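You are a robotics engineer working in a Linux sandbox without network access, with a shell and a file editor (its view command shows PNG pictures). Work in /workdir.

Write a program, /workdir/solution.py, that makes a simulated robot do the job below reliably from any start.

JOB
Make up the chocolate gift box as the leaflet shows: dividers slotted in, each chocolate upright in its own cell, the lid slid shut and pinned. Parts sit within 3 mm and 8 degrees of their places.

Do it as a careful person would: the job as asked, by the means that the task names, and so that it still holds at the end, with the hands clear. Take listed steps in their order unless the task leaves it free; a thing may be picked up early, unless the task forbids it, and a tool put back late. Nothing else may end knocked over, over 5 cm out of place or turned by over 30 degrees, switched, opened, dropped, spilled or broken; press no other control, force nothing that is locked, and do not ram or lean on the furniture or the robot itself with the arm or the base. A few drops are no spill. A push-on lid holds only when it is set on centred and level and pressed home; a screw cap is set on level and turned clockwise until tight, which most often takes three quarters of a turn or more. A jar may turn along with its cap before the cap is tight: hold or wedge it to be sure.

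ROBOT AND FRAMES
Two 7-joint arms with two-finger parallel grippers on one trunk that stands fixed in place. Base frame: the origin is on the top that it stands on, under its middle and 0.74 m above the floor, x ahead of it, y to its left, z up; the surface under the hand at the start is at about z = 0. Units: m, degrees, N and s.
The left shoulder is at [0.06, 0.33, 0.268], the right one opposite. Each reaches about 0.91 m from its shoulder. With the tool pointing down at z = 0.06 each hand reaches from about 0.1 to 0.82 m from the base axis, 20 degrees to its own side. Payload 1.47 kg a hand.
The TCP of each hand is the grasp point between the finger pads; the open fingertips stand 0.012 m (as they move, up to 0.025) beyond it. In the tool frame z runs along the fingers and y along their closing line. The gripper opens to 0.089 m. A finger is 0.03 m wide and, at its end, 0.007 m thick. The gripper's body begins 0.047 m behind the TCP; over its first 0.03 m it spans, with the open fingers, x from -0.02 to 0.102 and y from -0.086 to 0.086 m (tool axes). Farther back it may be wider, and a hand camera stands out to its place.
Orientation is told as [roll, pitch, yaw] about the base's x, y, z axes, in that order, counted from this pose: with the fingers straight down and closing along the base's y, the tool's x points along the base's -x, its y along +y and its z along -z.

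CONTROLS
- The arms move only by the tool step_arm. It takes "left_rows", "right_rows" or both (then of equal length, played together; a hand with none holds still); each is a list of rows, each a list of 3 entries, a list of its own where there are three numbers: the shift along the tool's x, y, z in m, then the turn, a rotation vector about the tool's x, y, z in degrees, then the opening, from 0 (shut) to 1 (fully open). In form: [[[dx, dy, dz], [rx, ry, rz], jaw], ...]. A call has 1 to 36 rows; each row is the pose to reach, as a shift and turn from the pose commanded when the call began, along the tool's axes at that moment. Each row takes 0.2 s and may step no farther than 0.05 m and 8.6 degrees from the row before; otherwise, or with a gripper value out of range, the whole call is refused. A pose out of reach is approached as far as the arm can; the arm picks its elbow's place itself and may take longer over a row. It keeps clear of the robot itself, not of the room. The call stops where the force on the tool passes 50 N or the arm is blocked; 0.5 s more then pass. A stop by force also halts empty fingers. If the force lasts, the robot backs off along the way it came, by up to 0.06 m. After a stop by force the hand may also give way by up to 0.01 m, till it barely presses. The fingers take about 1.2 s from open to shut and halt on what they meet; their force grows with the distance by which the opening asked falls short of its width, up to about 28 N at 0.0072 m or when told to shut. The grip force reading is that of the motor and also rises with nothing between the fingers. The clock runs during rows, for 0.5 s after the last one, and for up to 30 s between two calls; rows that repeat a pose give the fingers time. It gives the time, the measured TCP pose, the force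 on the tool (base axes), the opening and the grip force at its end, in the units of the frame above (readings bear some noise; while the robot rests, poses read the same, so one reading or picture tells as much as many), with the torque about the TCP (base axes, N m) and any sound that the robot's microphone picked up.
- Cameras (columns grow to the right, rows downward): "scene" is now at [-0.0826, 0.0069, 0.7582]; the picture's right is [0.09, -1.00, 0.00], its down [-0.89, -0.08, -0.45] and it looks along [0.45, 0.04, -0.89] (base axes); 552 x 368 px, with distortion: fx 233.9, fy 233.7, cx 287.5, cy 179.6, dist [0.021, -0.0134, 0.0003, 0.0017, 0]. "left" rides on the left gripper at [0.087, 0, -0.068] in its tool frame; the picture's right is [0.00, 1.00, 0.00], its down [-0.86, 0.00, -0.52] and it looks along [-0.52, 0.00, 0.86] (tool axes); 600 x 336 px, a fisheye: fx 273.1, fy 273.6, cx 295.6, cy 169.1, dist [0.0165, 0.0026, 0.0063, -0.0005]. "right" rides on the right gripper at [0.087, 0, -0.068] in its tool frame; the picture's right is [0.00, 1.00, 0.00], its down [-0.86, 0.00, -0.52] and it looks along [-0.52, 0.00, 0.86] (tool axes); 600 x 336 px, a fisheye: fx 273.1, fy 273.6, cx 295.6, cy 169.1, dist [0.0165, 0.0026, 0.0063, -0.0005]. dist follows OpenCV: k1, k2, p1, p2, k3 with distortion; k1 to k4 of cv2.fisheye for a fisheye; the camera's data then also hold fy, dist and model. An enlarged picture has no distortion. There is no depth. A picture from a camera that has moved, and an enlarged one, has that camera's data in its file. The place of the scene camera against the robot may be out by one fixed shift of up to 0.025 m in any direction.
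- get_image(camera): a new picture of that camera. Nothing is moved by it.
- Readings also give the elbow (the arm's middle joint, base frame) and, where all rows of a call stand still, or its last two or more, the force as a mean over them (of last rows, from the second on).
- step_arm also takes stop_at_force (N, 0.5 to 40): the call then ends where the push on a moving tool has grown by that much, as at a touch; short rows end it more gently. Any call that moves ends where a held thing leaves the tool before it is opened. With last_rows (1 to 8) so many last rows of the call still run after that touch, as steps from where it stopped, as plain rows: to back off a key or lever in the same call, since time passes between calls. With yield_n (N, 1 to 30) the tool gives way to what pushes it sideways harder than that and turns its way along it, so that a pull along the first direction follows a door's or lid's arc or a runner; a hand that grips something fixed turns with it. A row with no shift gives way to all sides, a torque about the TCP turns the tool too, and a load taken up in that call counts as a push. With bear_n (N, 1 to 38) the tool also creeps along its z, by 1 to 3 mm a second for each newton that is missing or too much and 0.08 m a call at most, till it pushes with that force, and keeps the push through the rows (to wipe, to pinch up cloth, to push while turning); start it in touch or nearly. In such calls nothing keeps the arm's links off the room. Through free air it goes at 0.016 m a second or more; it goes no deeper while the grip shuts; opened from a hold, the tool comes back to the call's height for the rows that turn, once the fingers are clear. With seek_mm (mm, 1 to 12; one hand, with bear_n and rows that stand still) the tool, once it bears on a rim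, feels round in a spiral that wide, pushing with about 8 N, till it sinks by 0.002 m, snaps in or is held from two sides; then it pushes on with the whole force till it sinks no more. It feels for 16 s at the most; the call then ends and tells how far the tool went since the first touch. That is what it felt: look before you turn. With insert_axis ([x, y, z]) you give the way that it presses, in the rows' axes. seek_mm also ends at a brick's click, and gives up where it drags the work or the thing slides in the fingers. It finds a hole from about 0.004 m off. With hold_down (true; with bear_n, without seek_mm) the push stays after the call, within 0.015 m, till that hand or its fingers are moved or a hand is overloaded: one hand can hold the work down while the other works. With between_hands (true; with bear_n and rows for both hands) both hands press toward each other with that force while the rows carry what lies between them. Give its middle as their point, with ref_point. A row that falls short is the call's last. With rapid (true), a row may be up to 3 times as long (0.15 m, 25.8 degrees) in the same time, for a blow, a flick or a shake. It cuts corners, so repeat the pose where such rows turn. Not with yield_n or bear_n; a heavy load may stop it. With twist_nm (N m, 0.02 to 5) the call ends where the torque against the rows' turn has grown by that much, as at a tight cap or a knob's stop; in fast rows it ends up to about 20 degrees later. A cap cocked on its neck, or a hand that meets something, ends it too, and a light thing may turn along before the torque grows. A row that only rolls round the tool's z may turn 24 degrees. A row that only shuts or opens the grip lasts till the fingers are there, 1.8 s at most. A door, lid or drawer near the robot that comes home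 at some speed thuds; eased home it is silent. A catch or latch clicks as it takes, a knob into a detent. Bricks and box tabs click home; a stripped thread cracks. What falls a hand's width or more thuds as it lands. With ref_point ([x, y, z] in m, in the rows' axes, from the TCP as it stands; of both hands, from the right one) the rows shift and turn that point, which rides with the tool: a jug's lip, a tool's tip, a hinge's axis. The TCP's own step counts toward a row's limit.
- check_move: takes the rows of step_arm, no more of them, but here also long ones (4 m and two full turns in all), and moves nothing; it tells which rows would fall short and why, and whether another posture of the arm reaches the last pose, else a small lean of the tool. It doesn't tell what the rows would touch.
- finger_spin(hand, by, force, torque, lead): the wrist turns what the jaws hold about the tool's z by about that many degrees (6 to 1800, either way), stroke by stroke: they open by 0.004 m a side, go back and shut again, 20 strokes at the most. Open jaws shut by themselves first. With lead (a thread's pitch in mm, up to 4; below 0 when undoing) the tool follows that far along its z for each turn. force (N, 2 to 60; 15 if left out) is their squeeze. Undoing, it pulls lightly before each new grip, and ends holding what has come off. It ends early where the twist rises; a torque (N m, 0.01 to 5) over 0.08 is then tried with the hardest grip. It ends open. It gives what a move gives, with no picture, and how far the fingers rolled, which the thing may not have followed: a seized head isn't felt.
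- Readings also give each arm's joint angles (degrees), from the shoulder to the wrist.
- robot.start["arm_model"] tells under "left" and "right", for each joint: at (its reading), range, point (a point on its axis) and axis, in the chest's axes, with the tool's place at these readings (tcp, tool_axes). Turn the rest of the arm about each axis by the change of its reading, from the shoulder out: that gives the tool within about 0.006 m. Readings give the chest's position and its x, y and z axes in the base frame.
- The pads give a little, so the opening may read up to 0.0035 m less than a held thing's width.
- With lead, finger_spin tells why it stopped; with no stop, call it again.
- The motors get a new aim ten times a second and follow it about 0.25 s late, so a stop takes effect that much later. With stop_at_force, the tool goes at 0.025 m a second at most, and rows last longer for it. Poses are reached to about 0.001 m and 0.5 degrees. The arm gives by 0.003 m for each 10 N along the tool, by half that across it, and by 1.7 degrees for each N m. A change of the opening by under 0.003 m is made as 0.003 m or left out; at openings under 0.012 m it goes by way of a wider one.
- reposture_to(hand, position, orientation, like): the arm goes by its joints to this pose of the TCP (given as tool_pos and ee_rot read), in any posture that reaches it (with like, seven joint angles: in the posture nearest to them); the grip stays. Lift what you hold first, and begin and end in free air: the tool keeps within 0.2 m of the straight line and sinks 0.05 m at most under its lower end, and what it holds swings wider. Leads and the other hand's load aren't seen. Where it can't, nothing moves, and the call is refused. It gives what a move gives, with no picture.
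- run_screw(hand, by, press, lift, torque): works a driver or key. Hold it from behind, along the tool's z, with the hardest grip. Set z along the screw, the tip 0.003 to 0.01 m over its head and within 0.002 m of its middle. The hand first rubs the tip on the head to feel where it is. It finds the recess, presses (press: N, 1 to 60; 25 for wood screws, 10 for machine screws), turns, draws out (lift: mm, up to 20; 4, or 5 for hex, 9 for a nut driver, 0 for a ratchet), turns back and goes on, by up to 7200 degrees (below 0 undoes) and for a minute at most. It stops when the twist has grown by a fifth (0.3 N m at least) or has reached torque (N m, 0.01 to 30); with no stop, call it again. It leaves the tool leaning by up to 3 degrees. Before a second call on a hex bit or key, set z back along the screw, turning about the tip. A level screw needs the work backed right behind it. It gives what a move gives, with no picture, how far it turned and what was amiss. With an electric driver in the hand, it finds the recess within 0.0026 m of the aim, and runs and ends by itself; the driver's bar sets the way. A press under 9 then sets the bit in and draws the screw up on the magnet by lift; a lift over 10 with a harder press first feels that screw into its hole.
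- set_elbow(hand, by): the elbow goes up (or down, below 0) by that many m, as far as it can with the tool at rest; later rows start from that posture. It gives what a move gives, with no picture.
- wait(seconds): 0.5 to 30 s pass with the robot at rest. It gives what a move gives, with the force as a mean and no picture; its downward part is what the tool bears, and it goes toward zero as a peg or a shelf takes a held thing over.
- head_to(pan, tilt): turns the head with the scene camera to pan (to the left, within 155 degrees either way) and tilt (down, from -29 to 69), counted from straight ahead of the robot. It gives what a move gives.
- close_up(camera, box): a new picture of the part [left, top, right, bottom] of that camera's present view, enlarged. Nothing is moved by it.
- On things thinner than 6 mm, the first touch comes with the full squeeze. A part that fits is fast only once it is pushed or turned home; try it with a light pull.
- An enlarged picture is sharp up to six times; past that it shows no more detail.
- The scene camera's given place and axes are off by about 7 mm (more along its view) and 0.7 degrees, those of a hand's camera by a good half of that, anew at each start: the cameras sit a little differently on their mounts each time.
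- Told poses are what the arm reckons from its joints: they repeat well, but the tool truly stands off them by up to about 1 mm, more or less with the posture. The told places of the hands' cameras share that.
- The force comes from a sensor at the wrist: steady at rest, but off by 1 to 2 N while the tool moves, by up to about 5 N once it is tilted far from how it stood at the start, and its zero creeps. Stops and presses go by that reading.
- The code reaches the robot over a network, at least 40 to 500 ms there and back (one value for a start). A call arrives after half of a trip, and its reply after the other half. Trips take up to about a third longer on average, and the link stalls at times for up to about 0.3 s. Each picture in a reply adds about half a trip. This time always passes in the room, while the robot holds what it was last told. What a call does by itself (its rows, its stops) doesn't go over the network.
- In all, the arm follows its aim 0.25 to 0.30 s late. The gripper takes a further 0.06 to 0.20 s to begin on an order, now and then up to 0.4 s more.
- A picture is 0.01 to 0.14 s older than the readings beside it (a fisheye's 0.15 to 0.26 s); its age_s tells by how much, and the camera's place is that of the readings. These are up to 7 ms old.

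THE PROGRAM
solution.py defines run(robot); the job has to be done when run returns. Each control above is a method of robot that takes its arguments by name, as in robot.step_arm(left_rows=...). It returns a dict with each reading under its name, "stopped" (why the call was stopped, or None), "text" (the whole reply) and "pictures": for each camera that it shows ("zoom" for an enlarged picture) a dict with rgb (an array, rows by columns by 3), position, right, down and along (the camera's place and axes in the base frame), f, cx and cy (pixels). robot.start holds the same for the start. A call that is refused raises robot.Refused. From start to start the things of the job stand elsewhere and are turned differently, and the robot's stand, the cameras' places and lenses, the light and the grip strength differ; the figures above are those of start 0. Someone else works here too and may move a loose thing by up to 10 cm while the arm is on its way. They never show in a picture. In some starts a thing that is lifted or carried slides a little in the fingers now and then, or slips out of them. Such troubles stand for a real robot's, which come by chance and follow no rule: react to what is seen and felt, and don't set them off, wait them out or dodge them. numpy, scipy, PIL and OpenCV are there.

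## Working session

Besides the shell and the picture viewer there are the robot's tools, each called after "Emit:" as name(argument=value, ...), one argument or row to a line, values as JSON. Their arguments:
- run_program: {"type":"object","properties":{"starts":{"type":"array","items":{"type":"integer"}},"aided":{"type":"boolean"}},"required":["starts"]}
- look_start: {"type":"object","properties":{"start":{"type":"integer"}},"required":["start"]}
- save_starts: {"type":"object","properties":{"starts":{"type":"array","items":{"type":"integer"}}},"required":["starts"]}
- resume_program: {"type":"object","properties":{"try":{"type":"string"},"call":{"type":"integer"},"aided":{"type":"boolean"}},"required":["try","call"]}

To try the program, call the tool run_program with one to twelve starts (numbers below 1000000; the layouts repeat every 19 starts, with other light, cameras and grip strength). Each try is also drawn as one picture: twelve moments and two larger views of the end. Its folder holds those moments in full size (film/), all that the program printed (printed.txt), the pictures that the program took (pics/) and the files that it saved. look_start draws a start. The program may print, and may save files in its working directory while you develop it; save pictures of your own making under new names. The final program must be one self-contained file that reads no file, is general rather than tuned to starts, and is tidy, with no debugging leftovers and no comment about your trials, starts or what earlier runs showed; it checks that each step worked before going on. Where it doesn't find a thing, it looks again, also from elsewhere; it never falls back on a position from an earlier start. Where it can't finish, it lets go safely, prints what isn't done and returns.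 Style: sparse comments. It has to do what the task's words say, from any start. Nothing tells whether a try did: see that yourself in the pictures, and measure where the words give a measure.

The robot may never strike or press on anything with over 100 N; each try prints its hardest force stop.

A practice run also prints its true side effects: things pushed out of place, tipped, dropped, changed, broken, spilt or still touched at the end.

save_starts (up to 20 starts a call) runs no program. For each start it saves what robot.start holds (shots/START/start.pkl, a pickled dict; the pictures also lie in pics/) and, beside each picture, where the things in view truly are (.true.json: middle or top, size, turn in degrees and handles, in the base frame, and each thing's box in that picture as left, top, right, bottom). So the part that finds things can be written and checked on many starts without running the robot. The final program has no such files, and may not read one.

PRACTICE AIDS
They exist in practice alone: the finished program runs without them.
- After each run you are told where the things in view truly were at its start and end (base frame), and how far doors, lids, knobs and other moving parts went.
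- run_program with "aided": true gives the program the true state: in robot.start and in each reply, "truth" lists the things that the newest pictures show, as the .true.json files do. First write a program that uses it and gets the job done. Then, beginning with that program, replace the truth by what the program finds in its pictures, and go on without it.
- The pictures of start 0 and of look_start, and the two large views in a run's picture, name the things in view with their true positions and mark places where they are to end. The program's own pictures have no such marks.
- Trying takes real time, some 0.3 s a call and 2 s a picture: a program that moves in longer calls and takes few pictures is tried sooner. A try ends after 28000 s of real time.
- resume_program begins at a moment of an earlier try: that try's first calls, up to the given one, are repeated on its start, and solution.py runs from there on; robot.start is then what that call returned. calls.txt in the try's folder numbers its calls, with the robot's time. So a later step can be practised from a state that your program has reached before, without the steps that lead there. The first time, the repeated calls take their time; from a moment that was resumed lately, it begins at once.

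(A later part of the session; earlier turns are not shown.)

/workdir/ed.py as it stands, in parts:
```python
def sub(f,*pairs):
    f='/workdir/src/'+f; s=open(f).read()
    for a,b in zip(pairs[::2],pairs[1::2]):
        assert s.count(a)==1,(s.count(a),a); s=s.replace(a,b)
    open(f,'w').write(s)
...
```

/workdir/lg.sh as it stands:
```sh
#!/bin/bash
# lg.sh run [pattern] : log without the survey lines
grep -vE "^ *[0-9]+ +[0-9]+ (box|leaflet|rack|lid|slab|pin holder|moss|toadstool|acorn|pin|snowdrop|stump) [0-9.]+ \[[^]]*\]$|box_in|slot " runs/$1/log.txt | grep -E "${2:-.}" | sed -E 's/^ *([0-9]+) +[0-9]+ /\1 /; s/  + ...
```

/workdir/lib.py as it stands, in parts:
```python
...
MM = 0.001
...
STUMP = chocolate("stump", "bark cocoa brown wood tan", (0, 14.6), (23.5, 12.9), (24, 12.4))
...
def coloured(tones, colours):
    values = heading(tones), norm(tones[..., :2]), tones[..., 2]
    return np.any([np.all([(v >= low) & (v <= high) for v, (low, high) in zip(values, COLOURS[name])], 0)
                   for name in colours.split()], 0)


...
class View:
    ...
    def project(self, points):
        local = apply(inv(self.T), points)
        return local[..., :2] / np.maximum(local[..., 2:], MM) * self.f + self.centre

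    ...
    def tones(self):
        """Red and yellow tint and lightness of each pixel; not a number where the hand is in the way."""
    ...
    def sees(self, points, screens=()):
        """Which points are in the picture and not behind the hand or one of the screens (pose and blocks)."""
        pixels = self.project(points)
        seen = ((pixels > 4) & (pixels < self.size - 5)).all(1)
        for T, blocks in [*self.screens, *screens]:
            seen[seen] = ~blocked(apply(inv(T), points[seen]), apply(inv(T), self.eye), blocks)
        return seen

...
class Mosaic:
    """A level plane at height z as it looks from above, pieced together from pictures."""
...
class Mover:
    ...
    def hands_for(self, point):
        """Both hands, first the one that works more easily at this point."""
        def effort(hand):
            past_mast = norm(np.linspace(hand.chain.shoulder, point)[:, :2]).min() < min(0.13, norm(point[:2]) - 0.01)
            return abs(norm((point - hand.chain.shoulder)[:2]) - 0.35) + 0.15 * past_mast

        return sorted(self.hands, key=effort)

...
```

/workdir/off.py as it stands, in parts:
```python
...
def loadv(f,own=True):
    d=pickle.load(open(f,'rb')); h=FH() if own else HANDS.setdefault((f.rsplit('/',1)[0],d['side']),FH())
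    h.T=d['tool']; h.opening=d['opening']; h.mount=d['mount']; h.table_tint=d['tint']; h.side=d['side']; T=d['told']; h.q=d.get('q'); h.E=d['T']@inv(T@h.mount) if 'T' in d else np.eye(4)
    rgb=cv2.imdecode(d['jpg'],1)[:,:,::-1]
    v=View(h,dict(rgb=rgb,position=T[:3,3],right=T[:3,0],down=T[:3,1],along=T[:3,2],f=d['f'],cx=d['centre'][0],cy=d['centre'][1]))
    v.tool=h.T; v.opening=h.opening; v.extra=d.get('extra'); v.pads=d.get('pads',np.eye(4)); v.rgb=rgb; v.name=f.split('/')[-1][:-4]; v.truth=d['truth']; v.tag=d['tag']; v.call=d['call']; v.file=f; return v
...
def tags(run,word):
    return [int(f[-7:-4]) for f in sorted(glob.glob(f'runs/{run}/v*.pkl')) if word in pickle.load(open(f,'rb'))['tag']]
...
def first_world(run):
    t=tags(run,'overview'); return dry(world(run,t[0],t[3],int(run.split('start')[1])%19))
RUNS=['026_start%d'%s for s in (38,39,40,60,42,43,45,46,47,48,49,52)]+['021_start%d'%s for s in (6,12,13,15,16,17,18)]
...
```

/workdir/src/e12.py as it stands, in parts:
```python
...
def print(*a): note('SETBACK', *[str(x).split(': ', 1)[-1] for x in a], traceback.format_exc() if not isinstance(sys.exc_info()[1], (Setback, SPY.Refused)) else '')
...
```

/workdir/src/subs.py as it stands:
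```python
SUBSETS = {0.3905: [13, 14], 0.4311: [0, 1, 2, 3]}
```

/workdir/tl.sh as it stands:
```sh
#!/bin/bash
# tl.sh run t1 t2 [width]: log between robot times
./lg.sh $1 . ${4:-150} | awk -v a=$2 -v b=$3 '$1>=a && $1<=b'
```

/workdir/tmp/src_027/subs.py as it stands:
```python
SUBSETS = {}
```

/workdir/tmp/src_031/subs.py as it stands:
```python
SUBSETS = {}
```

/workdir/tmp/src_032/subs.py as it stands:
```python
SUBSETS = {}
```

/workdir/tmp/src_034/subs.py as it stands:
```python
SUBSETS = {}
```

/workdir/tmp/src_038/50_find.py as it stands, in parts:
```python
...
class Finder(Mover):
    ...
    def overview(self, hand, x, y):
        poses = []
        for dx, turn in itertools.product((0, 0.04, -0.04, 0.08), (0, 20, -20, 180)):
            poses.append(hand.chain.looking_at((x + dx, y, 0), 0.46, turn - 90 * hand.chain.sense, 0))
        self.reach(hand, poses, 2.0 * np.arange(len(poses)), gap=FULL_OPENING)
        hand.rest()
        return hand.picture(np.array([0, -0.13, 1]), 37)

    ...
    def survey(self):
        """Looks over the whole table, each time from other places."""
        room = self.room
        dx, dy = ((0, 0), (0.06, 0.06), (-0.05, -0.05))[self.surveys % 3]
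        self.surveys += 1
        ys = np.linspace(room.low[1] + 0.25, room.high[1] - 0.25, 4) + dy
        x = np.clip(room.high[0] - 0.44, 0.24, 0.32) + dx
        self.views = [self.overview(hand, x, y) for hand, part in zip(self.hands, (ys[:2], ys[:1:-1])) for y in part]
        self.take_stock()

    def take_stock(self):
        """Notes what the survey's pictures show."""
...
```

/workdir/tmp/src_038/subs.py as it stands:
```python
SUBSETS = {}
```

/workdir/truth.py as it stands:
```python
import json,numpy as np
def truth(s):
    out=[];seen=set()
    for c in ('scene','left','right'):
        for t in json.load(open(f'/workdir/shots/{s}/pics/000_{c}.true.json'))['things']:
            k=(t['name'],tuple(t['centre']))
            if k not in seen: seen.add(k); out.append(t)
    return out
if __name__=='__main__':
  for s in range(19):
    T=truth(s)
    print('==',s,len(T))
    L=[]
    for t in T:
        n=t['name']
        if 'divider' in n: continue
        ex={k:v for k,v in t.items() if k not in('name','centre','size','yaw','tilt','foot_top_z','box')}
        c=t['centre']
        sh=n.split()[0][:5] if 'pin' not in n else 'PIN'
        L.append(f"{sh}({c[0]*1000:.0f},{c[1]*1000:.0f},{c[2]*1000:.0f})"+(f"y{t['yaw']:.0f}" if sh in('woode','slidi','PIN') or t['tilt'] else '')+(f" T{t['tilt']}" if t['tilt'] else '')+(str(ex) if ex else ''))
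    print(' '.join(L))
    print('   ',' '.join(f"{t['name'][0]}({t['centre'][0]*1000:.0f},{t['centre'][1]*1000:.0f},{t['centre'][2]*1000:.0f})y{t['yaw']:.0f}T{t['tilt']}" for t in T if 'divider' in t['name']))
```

```bash
cd /workdir && cat > tmp/x.py <<'EOF'
from off import *
ims=[]
for run,k,c in (('038_start228',49,(185,134)),('038_start220',4,(101,-92))):
    vs=[loadv(f'runs/{run}/v{i:03d}.pkl') for i in range(k,k+4)]
    p=np.r_[c,14]*MM
    for v in vs:
        if v.sees(p[None])[0]:
            x,y=v.project(p).astype(int)
            pad=lambda a:cv2.copyMakeBorder(a,60,60,60,60,cv2.BORDER_CONSTANT)[y:y+120,x:x+120]
            m=np.uint8(coloured(v.tones,f"gold cream {STUMP.colours}"))*255; m2=np.uint8(coloured(v.tones,"cocoa"))*255; m3=np.uint8(np.isnan(v.tones[...,0]))*255
            ims.append(np.vstack([cv2.resize(pad(a),None,fx=2,fy=2) for a in (v.rgb[:,:,::-1].copy(),np.dstack([m3,m,m2]))]))
            print(run,v.name,v.eye)
cv2.imwrite('tmp/o.png',np.hstack(ims))
EOF
python3 tmp/x.py
```

```text
038_start220 v005 [ 0.24 -0.25  0.46]
038_start220 v007 [ 0.24 -0.    0.46]
```

View /workdir/tmp/o.png

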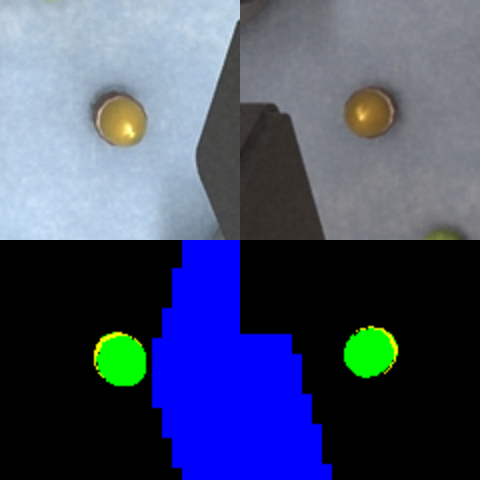

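```bash
cd /workdir && cat > tmp/x.py <<'EOF'
from off import *
rows=[]
for run in ('038_start228','038_start220'):
    t=tags(run,'overview'); ims=[]
    for k in t[:12:4]:
        vs=[loadv(f'runs/{run}/v{i:03d}.pkl') for i in range(k,k+4)]
        m=Mosaic(vs,.016,(-.06,-.9),(.85,.8),.005)
        im=np.nan_to_num(np.clip(128+m.tones[...,2]*80,0,255))[...,None].repeat(3,2); im[np.isnan(m.tones[...,0])]=(0,0,200)
        ims.append(np.uint8(im[::-1,::-1]))
    rows.append(np.hstack(ims))
cv2.imwrite('tmp/o.png',np.vstack(rows))
EOF
python3 tmp/x.py
```

```text
(no output)
```

View /workdir/tmp/o.png

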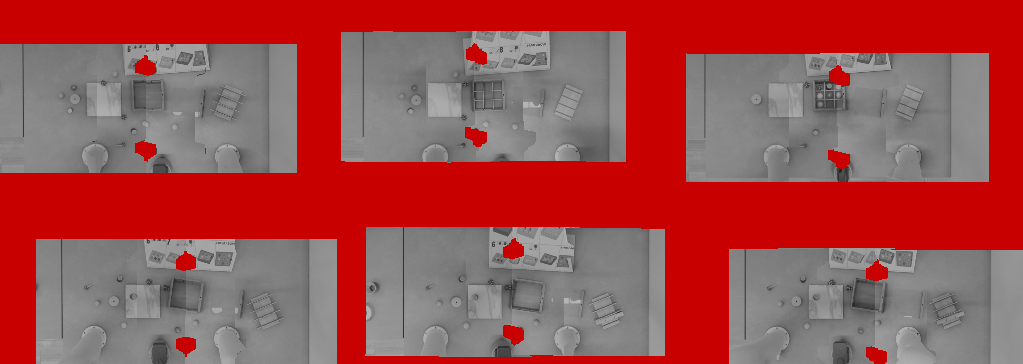

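```bash
cd /workdir && cat > tmp/e.py <<'EOF'
import sys; sys.path.insert(0,'/workdir')
from ed import *
sub('50_find.py',
'''ys[:1:-1])) for y in part]
''','''ys[:1:-1])) for y in part]
        # The fingers hide the middle in both of the inner pictures.
        self.views.append(self.overview(self.hands_for(np.array([x, ys.mean(), 0]))[0], x, ys.mean()))
''')
EOF
python3 tmp/e.py; grep -n "linspace(-X" src/70_job.py; ./tl.sh 038_start228 1490 1525 | cut -c1-140; ./tl.sh 038_start228 1675 1695 | cut -c1-140; ./lg.sh 038_start234 'SETBACK' 100
```

```text
52:    points = np.linspace(-X, X, 19) * (divider.shape.half - 3 * MM)
1494 refit pin [-0.87 -0.42 -0.41 -0.22 0.08 0. ] 0.71
1494 refit box [ 0.64 -0.58 -0.2 0.01 -0.04 0.14] 0.65
1494 true-est pin [ 1.23 -2.73 -1.62] tilt 0 0 
1498 stop step_arm 799 stopped in row 4 (left hand): touch
1498 pin left 21.1 [-0.5 0.4 0.9]
1502 pin left 0.0 [-0.1 0.7 0.5]
1517 refit box [-1.96 0.01 0.15 -0.26 -0.05 -0.12] 0.67
1517 refit pin [ 1.73 -0.65 -0.47 -0.25 0.01 0. ] 0.78
1517 CHECK pin [ 1.73 -0.65 -0.47 -0.25 0.01 0. ]
1517 true-est pin [0.81 0.23 0.71] tilt 2 0 
548 SETBACK the fingers missed the stump. 
```

```bash
cd /workdir && ./lg.sh 038_start228 . 130 | sed -n '/STEP lid/,$p' | grep -v "true-est box" | head -75; ./tl.sh 038_start234 505 550 | cut -c1-140
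```

```text
1269 STEP lid [0. 0.] 
1285 LID [ 338.41 -128.14 -0.32 -0. 0.06 -96.35] 0.91
1285 refit lid [-0. -0. -0.33 -0.03 0.01 -0. ] 0.91
1285 true-est lid [-0.17 0.3 0.33] tilt 0 0 dyaw 0.4
1292 approach lid right 90.0 0.0 0.0 0.0 cost 0.0
1292 refit lid [-0.25 -0.22 -0.01 -0.08 -0.01 0.01] 0.98
1296 stop step_arm 680 stopped in row 10 (right hand): touch
1298 grasp lid 0.0111 0.0116 21.7 [0. 0.5 0.3]
1302 refit lid [ 0.49 0.09 -0.3 -0.04 -0.08 0. ] 0.98
1302 refit box [ 1.11 1.1 -0.55 0.23 0.09 -0.08] 0.91
1302 true-est lid [-0.33 0.83 0.51] tilt 2 2 dyaw 0.1
1307 stop step_arm 689 stopped in row 4 (right hand): touch
1309 refit box [-0.17 0.04 0.22 0.02 -0.01 -0.02] 0.95
1309 lid 140 [0.1 0.4 0.9] [139.58 -0.04 2.73 0.01 -2.02 0. ]
1311 refit box [-0. 0.02 -0.16 -0.02 -0. 0.08] 0.95
1311 lid 125 [ 0.5 0.4 -0.5] [125.31 -0.18 1.54 0.03 -1.12 -0.08]
1315 refit box [-11.94 0.86 0.06 -0.04 0.02 0.1 ] 0.93
1315 lid 100 [ 0.5 -3.3 5. ] [113.12 0.12 1.24 0.07 -0.44 -0.28]
1320 SETBACK the lid sticks in its grooves. 
1320 STEP lid [0. 0.] 
1327 stop step_arm 701 stopped in row 9 (right hand): touch
1378 refit box [ 1.35 0.7 -0.26 0.03 -0.02 -0.05] 0.94
1378 refit lid's bar [ 2.58 0.03 1.15 -0.01 -0.08 0.01] 0.45
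1389 LID [ 338.12 -128.49 -0.3 -0.02 0.05 -96.44] 0.95
1389 refit lid [-0. -0. -0.32 -0.03 -0. 0. ] 0.94
1389 true-est lid [0.13 0.65 0.32] tilt 0 0 dyaw 0.4
1395 approach lid right 90.0 0.0 0.0 0.0 cost 0.0
1395 refit lid [-0.29 0.02 -0.01 -0.12 -0. 0.04] 0.98
1401 grasp lid 0.0111 0.0116 22.0 [0.2 0.6 0.4]
1405 refit lid [ 0.58 -0.19 -0.43 -0.19 -0.08 0.12] 0.97
1405 refit box [-0.14 0.02 -0.43 -0.01 0.06 -0.02] 0.93
1405 true-est lid [-0.88 0.75 0.44] tilt 2 2 dyaw 0.5
1411 refit box [-0.61 0.15 0.27 0.04 0.02 0. ] 0.94
1411 lid 140 [0.1 0.3 0.3] [141.03 0.37 1.74 -0.14 -1.96 0.01]
1414 refit box [ 0.36 0.1 0.22 -0.01 -0.01 0.02] 0.94
1414 lid 125 [ 0.1 0.6 -0.6] [124.11 -0.04 1.03 0.17 -1.15 -0.11]
1417 refit box [ 0.49 -0.12 -0.05 -0.08 -0.02 0.03] 0.93
1417 lid 100 [ 0.1 0.5 -0.6] [99.57 0.3 0.01 0.25 -0.24 -0.13]
1420 refit box [-0.26 -0.08 -0.19 0.02 0.01 0.03] 0.92
1420 lid 80 [ 0.1 0.2 -0.3] [80.56 0.3 -0.04 0.13 -0.15 -0.16]
1424 refit box [ 0.25 0.03 -0.14 -0.03 -0.01 -0.04] 0.88
1424 lid 60 [ 0.1 0.7 -0.6] [60.03 -0.03 0.08 0.16 -0.24 -0.12]
1431 lid home [-0.3 0.3 0.2] 0.0172
1445 refit box [-0.11 0.11 0.55 0.2 0.01 0.07] 0.78
1445 refit lid's bar [-0.43 -0.44 -0.63 0.04 -0.11 0.07] 0.97
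1445 CHECK lid [-0.43 -0.44 -0.63 0.04 -0.11 0.07]
1445 STEP pin [74.3 0. ] 
1460 inspect pin [115.72 184.68 10.54] tilt 78 share 0.93 lead 0.92
1468 approach pin left 0.0 -15.0 -10.0 5.0 cost 0.8
1468 refit pin [ 1.28 -0.05 -0.9 0.16 -0.1 0. ] 0.97
1468 true-est pin [ 0.62 -0.58 -0.98] tilt 78 78 
1475 grasp pin 0.0179 0.018 21.8 [0.6 1.2 0. ]
1477 REFUSED reposture_to it found no way there; nothing moved left [0.12 0.04 0.33] [ 77.5 -35. 0. 132. 0. 83. 169.7]
1494 refit pin [-0.87 -0.42 -0.41 -0.22 0.08 0. ] 0.71
1494 refit box [ 0.64 -0.58 -0.2 0.01 -0.04 0.14] 0.65
1494 true-est pin [ 1.23 -2.73 -1.62] tilt 0 0 
1498 stop step_arm 799 stopped in row 4 (left hand): touch
1498 pin left 21.1 [-0.5 0.4 0.9]
1502 pin left 0.0 [-0.1 0.7 0.5]
1517 refit box [-1.96 0.01 0.15 -0.26 -0.05 -0.12] 0.67
1517 refit pin [ 1.73 -0.65 -0.47 -0.25 0.01 0. ] 0.78
1517 CHECK pin [ 1.73 -0.65 -0.47 -0.25 0.01 0. ]
1517 true-est pin [0.81 0.23 0.71] tilt 2 0 
1544 refit box [ 0.12 -0.2 0.23 -0.03 -0.15 0. ] 0.69
1544 refit pin [ 1.24 -0.95 -0.47 -0.46 -0.05 0. ] 0.76
1544 CHECK pin [ 1.24 -0.95 -0.47 -0.46 -0.05 0. ]
1544 true-est pin [ 0.36 -0.23 0.28] tilt 2 1 
1553 end done 15
517 refit box [ 0.09 0.17 -0.41 -0.09 0. -0.1 ] 0.94
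517 refit snowdrop [-0.25 -0.12 0. 0.03 -0.11 -0. ] 0.66
517 CHECK snowdrop [-0.25 -0.12 0. 0.03 -0.11 -0. ]
517 true-est snowdrop [-1.5 -0.55 -0.01] tilt 0 0 
517 STEP stump [ 0. 44.] 
528 inspect stump [235.88 29.28 12.2 ] tilt 0 share 0.88 lead 0.47
536 approach stump left 190.0 0.0 0.0 0.0 cost 0.0
536 refit stump [-0.95 -0.12 -0.86 0.13 -0.58 0. ] 0.83
536 true-est stump [-0.46 -0.24 -0.2 ] tilt 0 0 
546 grasp stump 0.0275 0.0137 0.1 [-0.3 0. -0.9]
548 SETBACK the fingers missed the stump. 
548 STEP stump [ 0. 44.] 
```

```bash
cd /workdir && python3 subs.py && rm -rf tmp/src_040 && cp -r src tmp/src_040; df -h /workdir | tail -1
```

```text
2386 solution.py
/dev/vda        252G   21G   61G  26% /
```

Emit:
run_program(
  starts=[240,241,242,243,244,245,246,247,248,249,250,251],
  aided=true,
)

```text
start 240: the program ran to its end; ended at 1271 s after 755 calls; force stops 0; side effects: none; picture: runs/040_start240/film.png
truly, at the start (base frame, m): wooden chocolate box middle [0.354, -0.027, 0.023], turned -88.0 degrees; long divider middle [0.186, -0.402, 0.019], turned -82.0 degrees; long divider middle [0.228, -0.396, 0.019], turned -82.0 degrees; short divider middle [0.269, -0.391, 0.019], turned -82.0 degrees; short divider middle [0.311, -0.385, 0.019], turned -82.0 degrees; moss chocolate middle [0.282, 0.355, 0.013], turned -87.0 degrees; toadstool chocolate middle [0.296, 0.187, 0.026], turned -1.0 degrees; stump chocolate middle [0.384, 0.103, 0.024], turned -117.0 degrees; snowdrop chocolate middle [0.478, -0.111, 0.014], turned -161.0 degrees; acorn chocolate middle [0.476, 0.266, 0.015], turned 175.0 degrees; moss chocolate middle [0.238, 0.001, 0.013], turned -61.0 degrees; toadstool chocolate middle [0.359, 0.268, 0.026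], turned -96.0 degrees; stump chocolate middle [0.237, 0.198, 0.012], turned 105.0 degrees; snowdrop chocolate middle [0.458, 0.178, 0.014], turned 91.0 degrees; sliding lid middle [0.346, -0.209, 0.009], turned -93.0 degrees; toadstool lock pin middle [0.435, 0.343, 0.006], turned -38.0 degrees
truly, at the end (base frame, m): wooden chocolate box middle [0.353, -0.03, 0.023], turned -88.0 degrees; long divider middle [0.375, -0.029, 0.015], turned -88.0 degrees; long divider middle [0.332, -0.031, 0.015], turned -88.0 degrees; short divider middle [0.354, -0.053, 0.015], turned 2.0 degrees; short divider middle [0.353, -0.007, 0.015], turned 2.0 degrees; moss chocolate middle [0.355, -0.078, 0.018], turned -104.0 degrees; toadstool chocolate middle [0.396, 0.018, 0.019], turned 76.0 degrees; stump chocolate middle [0.312, -0.078, 0.017], turned -39.0 degrees; snowdrop chocolate middle [0.352, 0.016, 0.019], turned 161.0 degrees; acorn chocolate middle [0.353, -0.031, 0.02], turned 92.0 degrees; moss chocolate middle [0.309, 0.015, 0.018], turned -92.0 degrees; toadstool chocolate middle [0.31, -0.031, 0.019], turned -57.0 degrees; stump chocolate middle [0.398, -0.028, 0.017], turned 102.0 degrees; snowdrop chocolate middle [0.399, -0.075, 0.019], turned -153.0 degrees; sliding lid middle [0.354, -0.032, 0.046], turned -88.0 degrees; toadstool lock pin middle [0.356, -0.104, 0.051], turned -117.0 degrees

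start 241: the program ran to its end; ended at 1371 s after 840 calls; force stops 0; side effects: none; picture: runs/040_start241/film.png
truly, at the start (base frame, m): wooden chocolate box middle [0.301, -0.231, 0.023], turned -90.0 degrees; long divider middle [0.295, -0.599, 0.019], turned -101.0 degrees; long divider middle [0.337, -0.607, 0.019], turned -101.0 degrees; short divider middle [0.378, -0.615, 0.019], turned -101.0 degrees; short divider middle [0.419, -0.623, 0.019], turned -101.0 degrees; moss chocolate middle [0.214, 0.049, 0.025], turned 9.0 degrees; toadstool chocolate middle [0.35, 0.19, 0.014], turned 10.0 degrees; stump chocolate middle [0.418, -0.103, 0.012], turned -91.0 degrees; snowdrop chocolate middle [0.169, -0.311, 0.014], turned 77.0 degrees; acorn chocolate middle [0.144, -0.243, 0.015], turned -50.0 degrees; moss chocolate middle [0.417, 0.129, 0.013], turned -6.0 degrees; toadstool chocolate middle [0.209, 0.139, 0.014], turned -46.0 degrees; stump chocolate middle [0.418, 0.0, 0.012], turned -105.0 degrees; snowdrop chocolate middle [0.368, 0.036, 0.026], turned -171.0 degrees; sliding lid middle [0.316, -0.423, 0.009], turned -99.0 degrees; toadstool lock pin middle [0.267, 0.194, 0.006], turned 49.0 degrees
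truly, at the end (base frame, m): wooden chocolate box middle [0.301, -0.23, 0.023], turned -90.0 degrees; long divider middle [0.324, -0.231, 0.015], turned -90.0 degrees; long divider middle [0.279, -0.231, 0.015], turned -90.0 degrees; short divider middle [0.301, -0.254, 0.015], turned 0.0 degrees; short divider middle [0.302, -0.207, 0.015], turned 0.0 degrees; moss chocolate middle [0.258, -0.184, 0.018], turned 22.0 degrees; toadstool chocolate middle [0.345, -0.185, 0.019], turned -91.0 degrees; stump chocolate middle [0.345, -0.231, 0.017], turned -44.0 degrees; snowdrop chocolate middle [0.302, -0.184, 0.019], turned -4.0 degrees; acorn chocolate middle [0.301, -0.23, 0.02], turned -3.0 degrees; moss chocolate middle [0.301, -0.278, 0.018], turned -15.0 degrees; toadstool chocolate middle [0.259, -0.23, 0.019], turned -82.0 degrees; stump chocolate middle [0.258, -0.277, 0.017], turned 157.0 degrees; snowdrop chocolate middle [0.344, -0.276, 0.019], turned 1.0 degrees; sliding lid middle [0.302, -0.232, 0.046], turned -90.0 degrees; toadstool lock pin middle [0.301, -0.305, 0.051], turned 9.0 degrees

start 242: the program ran to its end; ended at 1282 s after 755 calls; force stops 0; side effects: none; picture: runs/040_start242/film.png
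truly, at the start (base frame, m): wooden chocolate box middle [0.347, 0.057, 0.023], turned -91.0 degrees; long divider middle [0.325, -0.32, 0.019], turned -110.0 degrees; long divider middle [0.364, -0.334, 0.019], turned -110.0 degrees; short divider middle [0.404, -0.348, 0.019], turned -110.0 degrees; short divider middle [0.443, -0.362, 0.019], turned -110.0 degrees; moss chocolate middle [0.309, 0.425, 0.014], turned 93.0 degrees; toadstool chocolate middle [0.469, 0.052, 0.014], turned 30.0 degrees; stump chocolate middle [0.264, 0.403, 0.012], turned 1.0 degrees; snowdrop chocolate middle [0.474, 0.166, 0.014], turned 179.0 degrees; acorn chocolate middle [0.312, 0.212, 0.027], turned -135.0 degrees; moss chocolate middle [0.462, 0.249, 0.013], turned -85.0 degrees; toadstool chocolate middle [0.37, 0.507, 0.014], turned 141.0 degrees; stump chocolate middle [0.231, 0.1, 0.012], turned -174.0 degrees; snowdrop chocolate middle [0.229, 0.233, 0.011], turned 41.0 degrees; sliding lid middle [0.392, -0.13, 0.009], turned -78.0 degrees; toadstool lock pin middle [0.184, 0.39, 0.006], turned 16.0 degrees
truly, at the end (base frame, m): wooden chocolate box middle [0.348, 0.058, 0.023], turned -91.0 degrees; long divider middle [0.37, 0.058, 0.015], turned -91.0 degrees; long divider middle [0.326, 0.058, 0.015], turned -91.0 degrees; short divider middle [0.348, 0.035, 0.015], turned -1.0 degrees; short divider middle [0.348, 0.082, 0.015], turned -1.0 degrees; moss chocolate middle [0.306, 0.105, 0.018], turned 136.0 degrees; toadstool chocolate middle [0.305, 0.058, 0.019], turned -10.0 degrees; stump chocolate middle [0.304, 0.012, 0.017], turned -44.0 degrees; snowdrop chocolate middle [0.349, 0.105, 0.019], turned 162.0 degrees; acorn chocolate middle [0.349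, 0.058, 0.02], turned -107.0 degrees; moss chocolate middle [0.348, 0.011, 0.018], turned -14.0 degrees; toadstool chocolate middle [0.392, 0.104, 0.019], turned -23.0 degrees; stump chocolate middle [0.393, 0.057, 0.017], turned -81.0 degrees; snowdrop chocolate middle [0.391, 0.011, 0.019], turned 2.0 degrees; sliding lid middle [0.348, 0.056, 0.046], turned -90.0 degrees; toadstool lock pin middle [0.348, -0.016, 0.051], turned -61.0 degrees

start 243: the program ran to its end; ended at 1272 s after 741 calls; force stops 0; side effects: none; picture: runs/040_start243/film.png
truly, at the start (base frame, m): wooden chocolate box middle [0.344, -0.032, 0.023], turned -83.0 degrees; long divider middle [0.259, -0.417, 0.019], turned -93.0 degrees; long divider middle [0.301, -0.419, 0.019], turned -93.0 degrees; short divider middle [0.343, -0.421, 0.019], turned -93.0 degrees; short divider middle [0.385, -0.423, 0.019], turned -93.0 degrees; moss chocolate middle [0.36, 0.244, 0.025], turned -72.0 degrees; toadstool chocolate middle [0.398, 0.4, 0.014], turned 151.0 degrees; stump chocolate middle [0.2, 0.1, 0.012], turned 8.0 degrees; snowdrop chocolate middle [0.344, 0.409, 0.014], turned 40.0 degrees; acorn chocolate middle [0.225, -0.082, 0.015], turned 92.0 degrees; moss chocolate middle [0.203, 0.284, 0.013], turned 157.0 degrees; toadstool chocolate middle [0.473, 0.055, 0.014], turned 9.0 degrees; stump chocolate middle [0.416, 0.149, 0.017], turned 138.0 degrees; snowdrop chocolate middle [0.19, 0.028, 0.014], turned -157.0 degrees; sliding lid middle [0.392, -0.223, 0.009], turned -94.0 degrees; toadstool lock pin middle [0.554, 0.317, 0.006], turned -4.0 degrees
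truly, at the end (base frame, m): wooden chocolate box middle [0.345, -0.03, 0.023], turned -83.0 degrees; long divider middle [0.367, -0.028, 0.015], turned -82.0 degrees; long divider middle [0.324, -0.033, 0.015], turned -83.0 degrees; short divider middle [0.348, -0.054, 0.015], turned 7.0 degrees; short divider middle [0.342, -0.007, 0.015], turned 7.0 degrees; moss chocolate middle [0.296, 0.01, 0.018], turned -89.0 degrees; toadstool chocolate middle [0.382, 0.021, 0.019], turned 11.0 degrees; stump chocolate middle [0.389, -0.024, 0.017], turned -22.0 degrees; snowdrop chocolate middle [0.339, 0.016, 0.019], turned 33.0 degrees; acorn chocolate middle [0.345, -0.03, 0.02], turned 144.0 degrees; moss chocolate middle [0.352, -0.077, 0.018], turned 156.0 degrees; toadstool chocolate middle [0.302, -0.036, 0.019], turned -40.0 degrees; stump chocolate middle [0.308, -0.083, 0.017], turned 25.0 degrees; snowdrop chocolate middle [0.394, -0.07, 0.019], turned 62.0 degrees; sliding lid middle [0.345, -0.032, 0.046], turned -83.0 degrees; toadstool lock pin middle [0.354, -0.104, 0.051], turned -132.0 degrees

start 244: the program ran to its end; ended at 1469 s after 871 calls; force stops 0; side effects: none; picture: runs/040_start244/film.png
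truly, at the start (base frame, m): wooden chocolate box middle [0.345, -0.033, 0.023], turned -87.0 degrees; long divider middle [0.242, -0.447, 0.019], turned -79.0 degrees; long divider middle [0.283, -0.439, 0.019], turned -79.0 degrees; short divider middle [0.324, -0.432, 0.019], turned -79.0 degrees; short divider middle [0.366, -0.424, 0.019], turned -79.0 degrees; moss chocolate middle [0.463, 0.121, 0.013], turned 37.0 degrees; toadstool chocolate middle [0.172, 0.201, 0.014], turned 157.0 degrees; stump chocolate middle [0.427, 0.316, 0.012], turned -62.0 degrees; snowdrop chocolate middle [0.255, 0.07, 0.011], turned 169.0 degrees; acorn chocolate middle [0.463, -0.11, 0.015], turned -71.0 degrees; moss chocolate middle [0.21, 0.03, 0.013], turned 119.0 degrees; toadstool chocolate middle [0.232, 0.308, 0.013], turned -123.0 degrees; stump chocolate middle [0.5, 0.259, 0.012], turned -68.0 degrees; snowdrop chocolate middle [0.392, 0.213, 0.011], turned 48.0 degrees; sliding lid middle [0.271, -0.234, 0.009], turned -89.0 degrees; toadstool lock pin middle [0.246, 0.347, 0.006], turned 42.0 degrees
truly, at the end (base frame, m): wooden chocolate box middle [0.345, -0.032, 0.023], turned -87.0 degrees; long divider middle [0.367, -0.032, 0.015], turned -87.0 degrees; long divider middle [0.323, -0.034, 0.015], turned -87.0 degrees; short divider middle [0.346, -0.056, 0.015], turned 3.0 degrees; short divider middle [0.344, -0.009, 0.015], turned 3.0 degrees; moss chocolate middle [0.347, -0.079, 0.018], turned 81.0 degrees; toadstool chocolate middle [0.386, 0.016, 0.019], turned -53.0 degrees; stump chocolate middle [0.388, -0.031, 0.017], turned -159.0 degrees; snowdrop chocolate middle [0.343, 0.014, 0.019], turned 135.0 degrees; acorn chocolate middle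 [0.345, -0.032, 0.02], turned -25.0 degrees; moss chocolate middle [0.299, 0.012, 0.018], turned 136.0 degrees; toadstool chocolate middle [0.302, -0.035, 0.019], turned 50.0 degrees; stump chocolate middle [0.302, -0.082, 0.017], turned -16.0 degrees; snowdrop chocolate middle [0.39, -0.077, 0.019], turned 81.0 degrees; sliding lid middle [0.345, -0.035, 0.046], turned -87.0 degrees; toadstool lock pin middle [0.348, -0.107, 0.051], turned -41.0 degrees

start 245: the program ran to its end; ended at 1418 s after 834 calls; force stops 0; side effects: none; picture: runs/040_start245/film.png
truly, at the start (base frame, m): wooden chocolate box middle [0.322, -0.025, 0.023], turned -68.0 degrees; long divider middle [0.285, -0.449, 0.019], turned -58.0 degrees; long divider middle [0.32, -0.427, 0.019], turned -58.0 degrees; short divider middle [0.356, -0.405, 0.019], turned -58.0 degrees; short divider middle [0.392, -0.382, 0.019], turned -58.0 degrees; moss chocolate middle [0.248, 0.165, 0.015], turned 15.0 degrees; toadstool chocolate middle [0.465, 0.207, 0.013], turned 87.0 degrees; stump chocolate middle [0.24, 0.114, 0.012], turned -4.0 degrees; snowdrop chocolate middle [0.473, 0.098, 0.014], turned 17.0 degrees; acorn chocolate middle [0.258, 0.344, 0.015], turned -77.0 degrees; moss chocolate middle [0.369, 0.185, 0.025], turned -127.0 degrees; toadstool chocolate middle [0.291, 0.409, 0.014], turned -125.0 degrees; stump chocolate middle [0.415, 0.34, 0.012], turned -70.0 degrees; snowdrop chocolate middle [0.483, 0.273, 0.014], turned 50.0 degrees; sliding lid middle [0.348, -0.223, 0.009], turned -90.0 degrees; toadstool lock pin middle [0.474, 0.043, 0.006], turned -37.0 degrees
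truly, at the end (base frame, m): wooden chocolate box middle [0.322, -0.025, 0.023], turned -68.0 degrees; long divider middle [0.342, -0.017, 0.015], turned 112.0 degrees; long divider middle [0.301, -0.033, 0.015], turned 112.0 degrees; short divider middle [0.33, -0.046, 0.015], turned 22.0 degrees; short divider middle [0.313, -0.003, 0.015], turned 22.0 degrees; moss chocolate middle [0.265, 0.002, 0.018], turned -33.0 degrees; toadstool chocolate middle [0.282, -0.04, 0.019], turned 167.0 degrees; stump chocolate middle [0.298, -0.083, 0.017], turned -158.0 degrees; snowdrop chocolate middle [0.38, -0.052, 0.019], turned -145.0 degrees; acorn chocolate middle [0.321, -0.025, 0.02], turned 37.0 degrees; moss chocolate middle [0.339, -0.068, 0.018], turned 143.0 degrees; toadstool chocolate middle [0.346, 0.036, 0.019], turned -79.0 degrees; stump chocolate middle [0.362, -0.009, 0.017], turned -149.0 degrees; snowdrop chocolate middle [0.305, 0.019, 0.019], turned -60.0 degrees; sliding lid middle [0.323, -0.026, 0.046], turned -68.0 degrees; toadstool lock pin middle [0.349, -0.093, 0.051], turned -100.0 degrees

start 246: the program ran to its end; ended at 1378 s after 726 calls; force stops 0; side effects: none; picture: runs/040_start246/film.png
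truly, at the start (base frame, m): wooden chocolate box middle [0.298, -0.226, 0.023], turned -90.0 degrees; long divider middle [0.284, -0.661, 0.019], turned -64.0 degrees; long divider middle [0.322, -0.642, 0.019], turned -64.0 degrees; short divider middle [0.36, -0.624, 0.019], turned -64.0 degrees; short divider middle [0.397, -0.605, 0.019], turned -64.0 degrees; moss chocolate middle [0.34, 0.208, 0.013], turned 33.0 degrees; toadstool chocolate middle [0.184, -0.211, 0.014], turned 169.0 degrees; stump chocolate middle [0.263, -0.048, 0.024], turned -161.0 degrees; snowdrop chocolate middle [0.408, -0.203, 0.014], turned 136.0 degrees; acorn chocolate middle [0.203, -0.073, 0.027], turned 35.0 degrees; moss chocolate middle [0.213, 0.128, 0.013], turned -19.0 degrees; toadstool chocolate middle [0.404, 0.109, 0.014], turned 36.0 degrees; stump chocolate middle [0.41, 0.047, 0.012], turned 60.0 degrees; snowdrop chocolate middle [0.415, -0.309, 0.014], turned -11.0 degrees; sliding lid middle [0.262, -0.405, 0.009], turned -89.0 degrees; toadstool lock pin middle [0.153, 0.132, 0.006], turned -75.0 degrees
truly, at the end (base frame, m): wooden chocolate box middle [0.299, -0.226, 0.023], turned -90.0 degrees; long divider middle [0.321, -0.226, 0.015], turned 90.0 degrees; long divider middle [0.277, -0.226, 0.015], turned 90.0 degrees; short divider middle [0.299, -0.249, 0.015], turned 0.0 degrees; short divider middle [0.299, -0.202, 0.015], turned 0.0 degrees; moss chocolate middle [0.255, -0.179, 0.018], turned 7.0 degrees; toadstool chocolate middle [0.256, -0.225, 0.019], turned -2.0 degrees; stump chocolate middle [0.343, -0.226, 0.017], turned 88.0 degrees; snowdrop chocolate middle [0.298, -0.179, 0.019], turned 67.0 degrees; acorn chocolate middle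 [0.299, -0.225, 0.02], turned 34.0 degrees; moss chocolate middle [0.298, -0.272, 0.018], turned -40.0 degrees; toadstool chocolate middle [0.342, -0.18, 0.019], turned -90.0 degrees; stump chocolate middle [0.256, -0.272, 0.017], turned 144.0 degrees; snowdrop chocolate middle [0.343, -0.272, 0.019], turned 162.0 degrees; sliding lid middle [0.299, -0.228, 0.046], turned -90.0 degrees; toadstool lock pin middle [0.298, -0.3, 0.051], turned 18.0 degrees

start 247: the program ran to its end; ended at 1046 s after 635 calls; force stops 0; side effects: none; picture: runs/040_start247/film.png
truly, at the start (base frame, m): wooden chocolate box middle [0.369, 0.066, 0.023], turned -88.0 degrees; long divider middle [0.277, -0.309, 0.019], turned -112.0 degrees; long divider middle [0.315, -0.325, 0.019], turned -112.0 degrees; short divider middle [0.354, -0.341, 0.019], turned -112.0 degrees; short divider middle [0.393, -0.357, 0.019], turned -112.0 degrees; moss chocolate middle [0.476, 0.228, 0.013], turned -78.0 degrees; toadstool chocolate middle [0.429, 0.286, 0.026], turned -76.0 degrees; stump chocolate middle [0.292, 0.454, 0.012], turned 117.0 degrees; snowdrop chocolate middle [0.225, 0.079, 0.014], turned -142.0 degrees; acorn chocolate middle [0.408, 0.434, 0.015], turned 129.0 degrees; moss chocolate middle [0.368, 0.498, 0.013], turned -100.0 degrees; toadstool chocolate middle [0.257, 0.186, 0.014], turned -157.0 degrees; stump chocolate middle [0.185, 0.134, 0.012], turned -9.0 degrees; snowdrop chocolate middle [0.212, -0.068, 0.014], turned 24.0 degrees; sliding lid middle [0.338, -0.13, 0.009], turned -96.0 degrees; toadstool lock pin middle [0.114, 0.201, 0.006], turned 9.0 degrees
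truly, at the end (base frame, m): wooden chocolate box middle [0.37, 0.066, 0.023], turned -88.0 degrees; long divider middle [0.392, 0.067, 0.015], turned -88.0 degrees; long divider middle [0.348, 0.066, 0.015], turned -88.0 degrees; short divider middle [0.371, 0.043, 0.015], turned 2.0 degrees; short divider middle [0.37, 0.09, 0.015], turned 2.0 degrees; moss chocolate middle [0.325, 0.111, 0.018], turned -35.0 degrees; toadstool chocolate middle [0.326, 0.064, 0.019], turned -171.0 degrees; stump chocolate middle [0.329, 0.018, 0.017], turned -53.0 degrees; snowdrop chocolate middle [0.415, 0.021, 0.019], turned 62.0 degrees; acorn chocolate middle [0.37, 0.066, 0.02], turned 169.0 degrees; moss chocolate middle [0.371, 0.019, 0.018], turned -147.0 degrees; toadstool chocolate middle [0.412, 0.115, 0.019], turned -144.0 degrees; stump chocolate middle [0.413, 0.068, 0.017], turned -25.0 degrees; snowdrop chocolate middle [0.369, 0.113, 0.019], turned 6.0 degrees; sliding lid middle [0.37, 0.064, 0.046], turned -88.0 degrees; toadstool lock pin middle [0.373, -0.008, 0.051], turned 13.0 degrees

start 248: the program ran to its end; ended at 1431 s after 708 calls; force stops 0; side effects: none; picture: runs/040_start248/film.png
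truly, at the start (base frame, m): wooden chocolate box middle [0.331, -0.038, 0.023], turned -93.0 degrees; long divider middle [0.35, -0.486, 0.019], turned -58.0 degrees; long divider middle [0.386, -0.463, 0.019], turned -58.0 degrees; short divider middle [0.421, -0.441, 0.019], turned -58.0 degrees; short divider middle [0.457, -0.418, 0.019], turned -58.0 degrees; moss chocolate middle [0.275, 0.324, 0.013], turned 101.0 degrees; toadstool chocolate middle [0.308, 0.391, 0.014], turned 125.0 degrees; stump chocolate middle [0.363, 0.409, 0.012], turned -64.0 degrees; snowdrop chocolate middle [0.475, 0.126, 0.014], turned -70.0 degrees; acorn chocolate middle [0.459, 0.034, 0.015], turned -160.0 degrees; moss chocolate middle [0.197, 0.209, 0.025], turned 172.0 degrees; toadstool chocolate middle [0.206, -0.042, 0.014], turned -178.0 degrees; stump chocolate middle [0.325, 0.1, 0.024], turned -149.0 degrees; snowdrop chocolate middle [0.148, 0.108, 0.011], turned 63.0 degrees; sliding lid middle [0.251, -0.25, 0.009], turned -82.0 degrees; toadstool lock pin middle [0.452, 0.184, 0.006], turned -147.0 degrees
truly, at the end (base frame, m): wooden chocolate box middle [0.334, -0.038, 0.023], turned -93.0 degrees; long divider middle [0.356, -0.039, 0.015], turned -93.0 degrees; long divider middle [0.312, -0.037, 0.015], turned -93.0 degrees; short divider middle [0.333, -0.061, 0.015], turned -3.0 degrees; short divider middle [0.336, -0.015, 0.015], turned -3.0 degrees; moss chocolate middle [0.331, -0.085, 0.018], turned 10.0 degrees; toadstool chocolate middle [0.29, -0.036, 0.019], turned -65.0 degrees; stump chocolate middle [0.287, -0.083, 0.017], turned -39.0 degrees; snowdrop chocolate middle [0.336, 0.008, 0.019], turned -24.0 degrees; acorn chocolate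 middle [0.335, -0.037, 0.02], turned -159.0 degrees; moss chocolate middle [0.293, 0.011, 0.018], turned 51.0 degrees; toadstool chocolate middle [0.379, 0.006, 0.019], turned 23.0 degrees; stump chocolate middle [0.377, -0.041, 0.017], turned 168.0 degrees; snowdrop chocolate middle [0.374, -0.087, 0.019], turned -21.0 degrees; sliding lid middle [0.334, -0.04, 0.046], turned -93.0 degrees; toadstool lock pin middle [0.33, -0.113, 0.051], turned -105.0 degrees

start 249: the program ran to its end; ended at 1518 s after 830 calls; force stops 0; side effects: none; picture: runs/040_start249/film.png
truly, at the start (base frame, m): wooden chocolate box middle [0.289, -0.095, 0.023], turned -93.0 degrees; long divider middle [0.308, -0.494, 0.019], turned -96.0 degrees; long divider middle [0.35, -0.498, 0.019], turned -96.0 degrees; short divider middle [0.392, -0.503, 0.019], turned -96.0 degrees; short divider middle [0.434, -0.508, 0.019], turned -96.0 degrees; moss chocolate middle [0.203, 0.31, 0.013], turned -79.0 degrees; toadstool chocolate middle [0.204, 0.149, 0.026], turned -77.0 degrees; stump chocolate middle [0.191, 0.057, 0.012], turned 1.0 degrees; snowdrop chocolate middle [0.424, -0.112, 0.014], turned -131.0 degrees; acorn chocolate middle [0.296, 0.042, 0.018], turned 146.0 degrees; moss chocolate middle [0.33, 0.336, 0.013], turned 77.0 degrees; toadstool chocolate middle [0.293, 0.217, 0.026], turned -110.0 degrees; stump chocolate middle [0.383, 0.233, 0.013], turned 97.0 degrees; snowdrop chocolate middle [0.415, 0.082, 0.011], turned 99.0 degrees; sliding lid middle [0.322, -0.292, 0.009], turned -96.0 degrees; toadstool lock pin middle [0.469, 0.207, 0.006], turned 124.0 degrees
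truly, at the end (base frame, m): wooden chocolate box middle [0.288, -0.094, 0.023], turned -94.0 degrees; long divider middle [0.311, -0.096, 0.015], turned -94.0 degrees; long divider middle [0.266, -0.093, 0.015], turned 86.0 degrees; short divider middle [0.287, -0.118, 0.015], turned -4.0 degrees; short divider middle [0.29, -0.071, 0.015], turned -4.0 degrees; moss chocolate middle [0.286, -0.141, 0.018], turned 109.0 degrees; toadstool chocolate middle [0.335, -0.051, 0.019], turned 14.0 degrees; stump chocolate middle [0.333, -0.098, 0.017], turned -24.0 degrees; snowdrop chocolate middle [0.291, -0.048, 0.019], turned -120.0 degrees; acorn chocolate middle [0.289, -0.093, 0.02], turned 107.0 degrees; moss chocolate middle [0.248, -0.045, 0.018], turned -112.0 degrees; toadstool chocolate middle [0.243, -0.091, 0.019], turned -157.0 degrees; stump chocolate middle [0.242, -0.136, 0.017], turned 14.0 degrees; snowdrop chocolate middle [0.329, -0.143, 0.019], turned 73.0 degrees; sliding lid middle [0.289, -0.096, 0.046], turned -94.0 degrees; toadstool lock pin middle [0.283, -0.168, 0.051], turned -134.0 degrees

start 250: the program ran to its end; ended at 1518 s after 802 calls; force stops 0; side effects: none; picture: runs/040_start250/film.png
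truly, at the start (base frame, m): wooden chocolate box middle [0.348, 0.058, 0.023], turned -93.0 degrees; long divider middle [0.334, -0.328, 0.019], turned -84.0 degrees; long divider middle [0.376, -0.323, 0.019], turned -84.0 degrees; short divider middle [0.418, -0.319, 0.019], turned -84.0 degrees; short divider middle [0.459, -0.315, 0.019], turned -84.0 degrees; moss chocolate middle [0.459, 0.245, 0.013], turned 46.0 degrees; toadstool chocolate middle [0.326, 0.334, 0.026], turned -143.0 degrees; stump chocolate middle [0.303, 0.213, 0.024], turned 161.0 degrees; snowdrop chocolate middle [0.456, 0.178, 0.014], turned -13.0 degrees; acorn chocolate middle [0.461, 0.084, 0.015], turned 84.0 degrees; moss chocolate middle [0.145, 0.262, 0.013], turned -113.0 degrees; toadstool chocolate middle [0.266, 0.432, 0.014], turned -133.0 degrees; stump chocolate middle [0.232, 0.386, 0.012], turned -179.0 degrees; snowdrop chocolate middle [0.225, 0.129, 0.014], turned 134.0 degrees; sliding lid middle [0.293, -0.131, 0.009], turned -84.0 degrees; toadstool lock pin middle [0.461, 0.309, 0.007], turned -9.0 degrees
truly, at the end (base frame, m): wooden chocolate box middle [0.349, 0.059, 0.023], turned -92.0 degrees; long divider middle [0.371, 0.058, 0.015], turned -92.0 degrees; long divider middle [0.327, 0.06, 0.015], turned -92.0 degrees; short divider middle [0.348, 0.035, 0.015], turned -2.0 degrees; short divider middle [0.349, 0.083, 0.015], turned -2.0 degrees; moss chocolate middle [0.347, 0.013, 0.018], turned 76.0 degrees; toadstool chocolate middle [0.395, 0.104, 0.019], turned -99.0 degrees; stump chocolate middle [0.393, 0.057, 0.017], turned 97.0 degrees; snowdrop chocolate middle [0.352, 0.104, 0.019], turned -71.0 degrees; acorn chocolate middle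 [0.347, 0.058, 0.02], turned 47.0 degrees; moss chocolate middle [0.307, 0.106, 0.018], turned -65.0 degrees; toadstool chocolate middle [0.305, 0.06, 0.019], turned 17.0 degrees; stump chocolate middle [0.304, 0.014, 0.017], turned -88.0 degrees; snowdrop chocolate middle [0.39, 0.01, 0.019], turned 160.0 degrees; sliding lid middle [0.349, 0.057, 0.046], turned -92.0 degrees; toadstool lock pin middle [0.346, -0.015, 0.051], turned -93.0 degrees

start 251: the program ran to its end; ended at 1656 s after 947 calls; force stops 0; side effects: none; picture: runs/040_start251/film.png
truly, at the start (base frame, m): wooden chocolate box middle [0.185, -0.104, 0.023], turned -88.0 degrees; long divider middle [0.116, -0.513, 0.019], turned -103.0 degrees; long divider middle [0.157, -0.522, 0.019], turned -103.0 degrees; short divider middle [0.198, -0.532, 0.019], turned -103.0 degrees; short divider middle [0.239, -0.541, 0.019], turned -103.0 degrees; moss chocolate middle [0.257, 0.198, 0.013], turned 136.0 degrees; toadstool chocolate middle [0.06, -0.08, 0.014], turned -132.0 degrees; stump chocolate middle [0.305, -0.023, 0.012], turned -11.0 degrees; snowdrop chocolate middle [0.32, 0.05, 0.011], turned -46.0 degrees; acorn chocolate middle [0.077, 0.046, 0.013], turned -85.0 degrees; moss chocolate middle [0.206, 0.153, 0.025], turned 111.0 degrees; toadstool chocolate middle [0.082, 0.095, 0.013], turned -83.0 degrees; stump chocolate middle [0.116, 0.237, 0.012], turned 151.0 degrees; snowdrop chocolate middle [0.068, -0.204, 0.014], turned 30.0 degrees; sliding lid middle [0.228, -0.306, 0.009], turned -89.0 degrees; toadstool lock pin middle [0.016, 0.189, 0.006], turned -143.0 degrees
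truly, at the end (base frame, m): wooden chocolate box middle [0.205, -0.103, 0.023], turned -83.0 degrees; long divider middle [0.227, -0.1, 0.015], turned -83.0 degrees; long divider middle [0.184, -0.105, 0.015], turned -83.0 degrees; short divider middle [0.208, -0.125, 0.015], turned 6.0 degrees; short divider middle [0.203, -0.079, 0.015], turned 6.0 degrees; moss chocolate middle [0.211, -0.15, 0.018], turned 146.0 degrees; toadstool chocolate middle [0.244, -0.051, 0.019], turned 147.0 degrees; stump chocolate middle [0.249, -0.098, 0.017], turned 4.0 degrees; snowdrop chocolate middle [0.254, -0.144, 0.019], turned 69.0 degrees; acorn chocolate middle [0.205, -0.103, 0.02], turned -97.0 degrees; moss chocolate middle [0.157, -0.062, 0.018], turned 11.0 degrees; toadstool chocolate middle [0.161, -0.107, 0.019], turned -21.0 degrees; stump chocolate middle [0.168, -0.153, 0.017], turned 170.0 degrees; snowdrop chocolate middle [0.2, -0.056, 0.019], turned 67.0 degrees; sliding lid middle [0.206, -0.104, 0.046], turned -83.0 degrees; toadstool lock pin middle [0.214, -0.176, 0.051], turned -142.0 degrees
```

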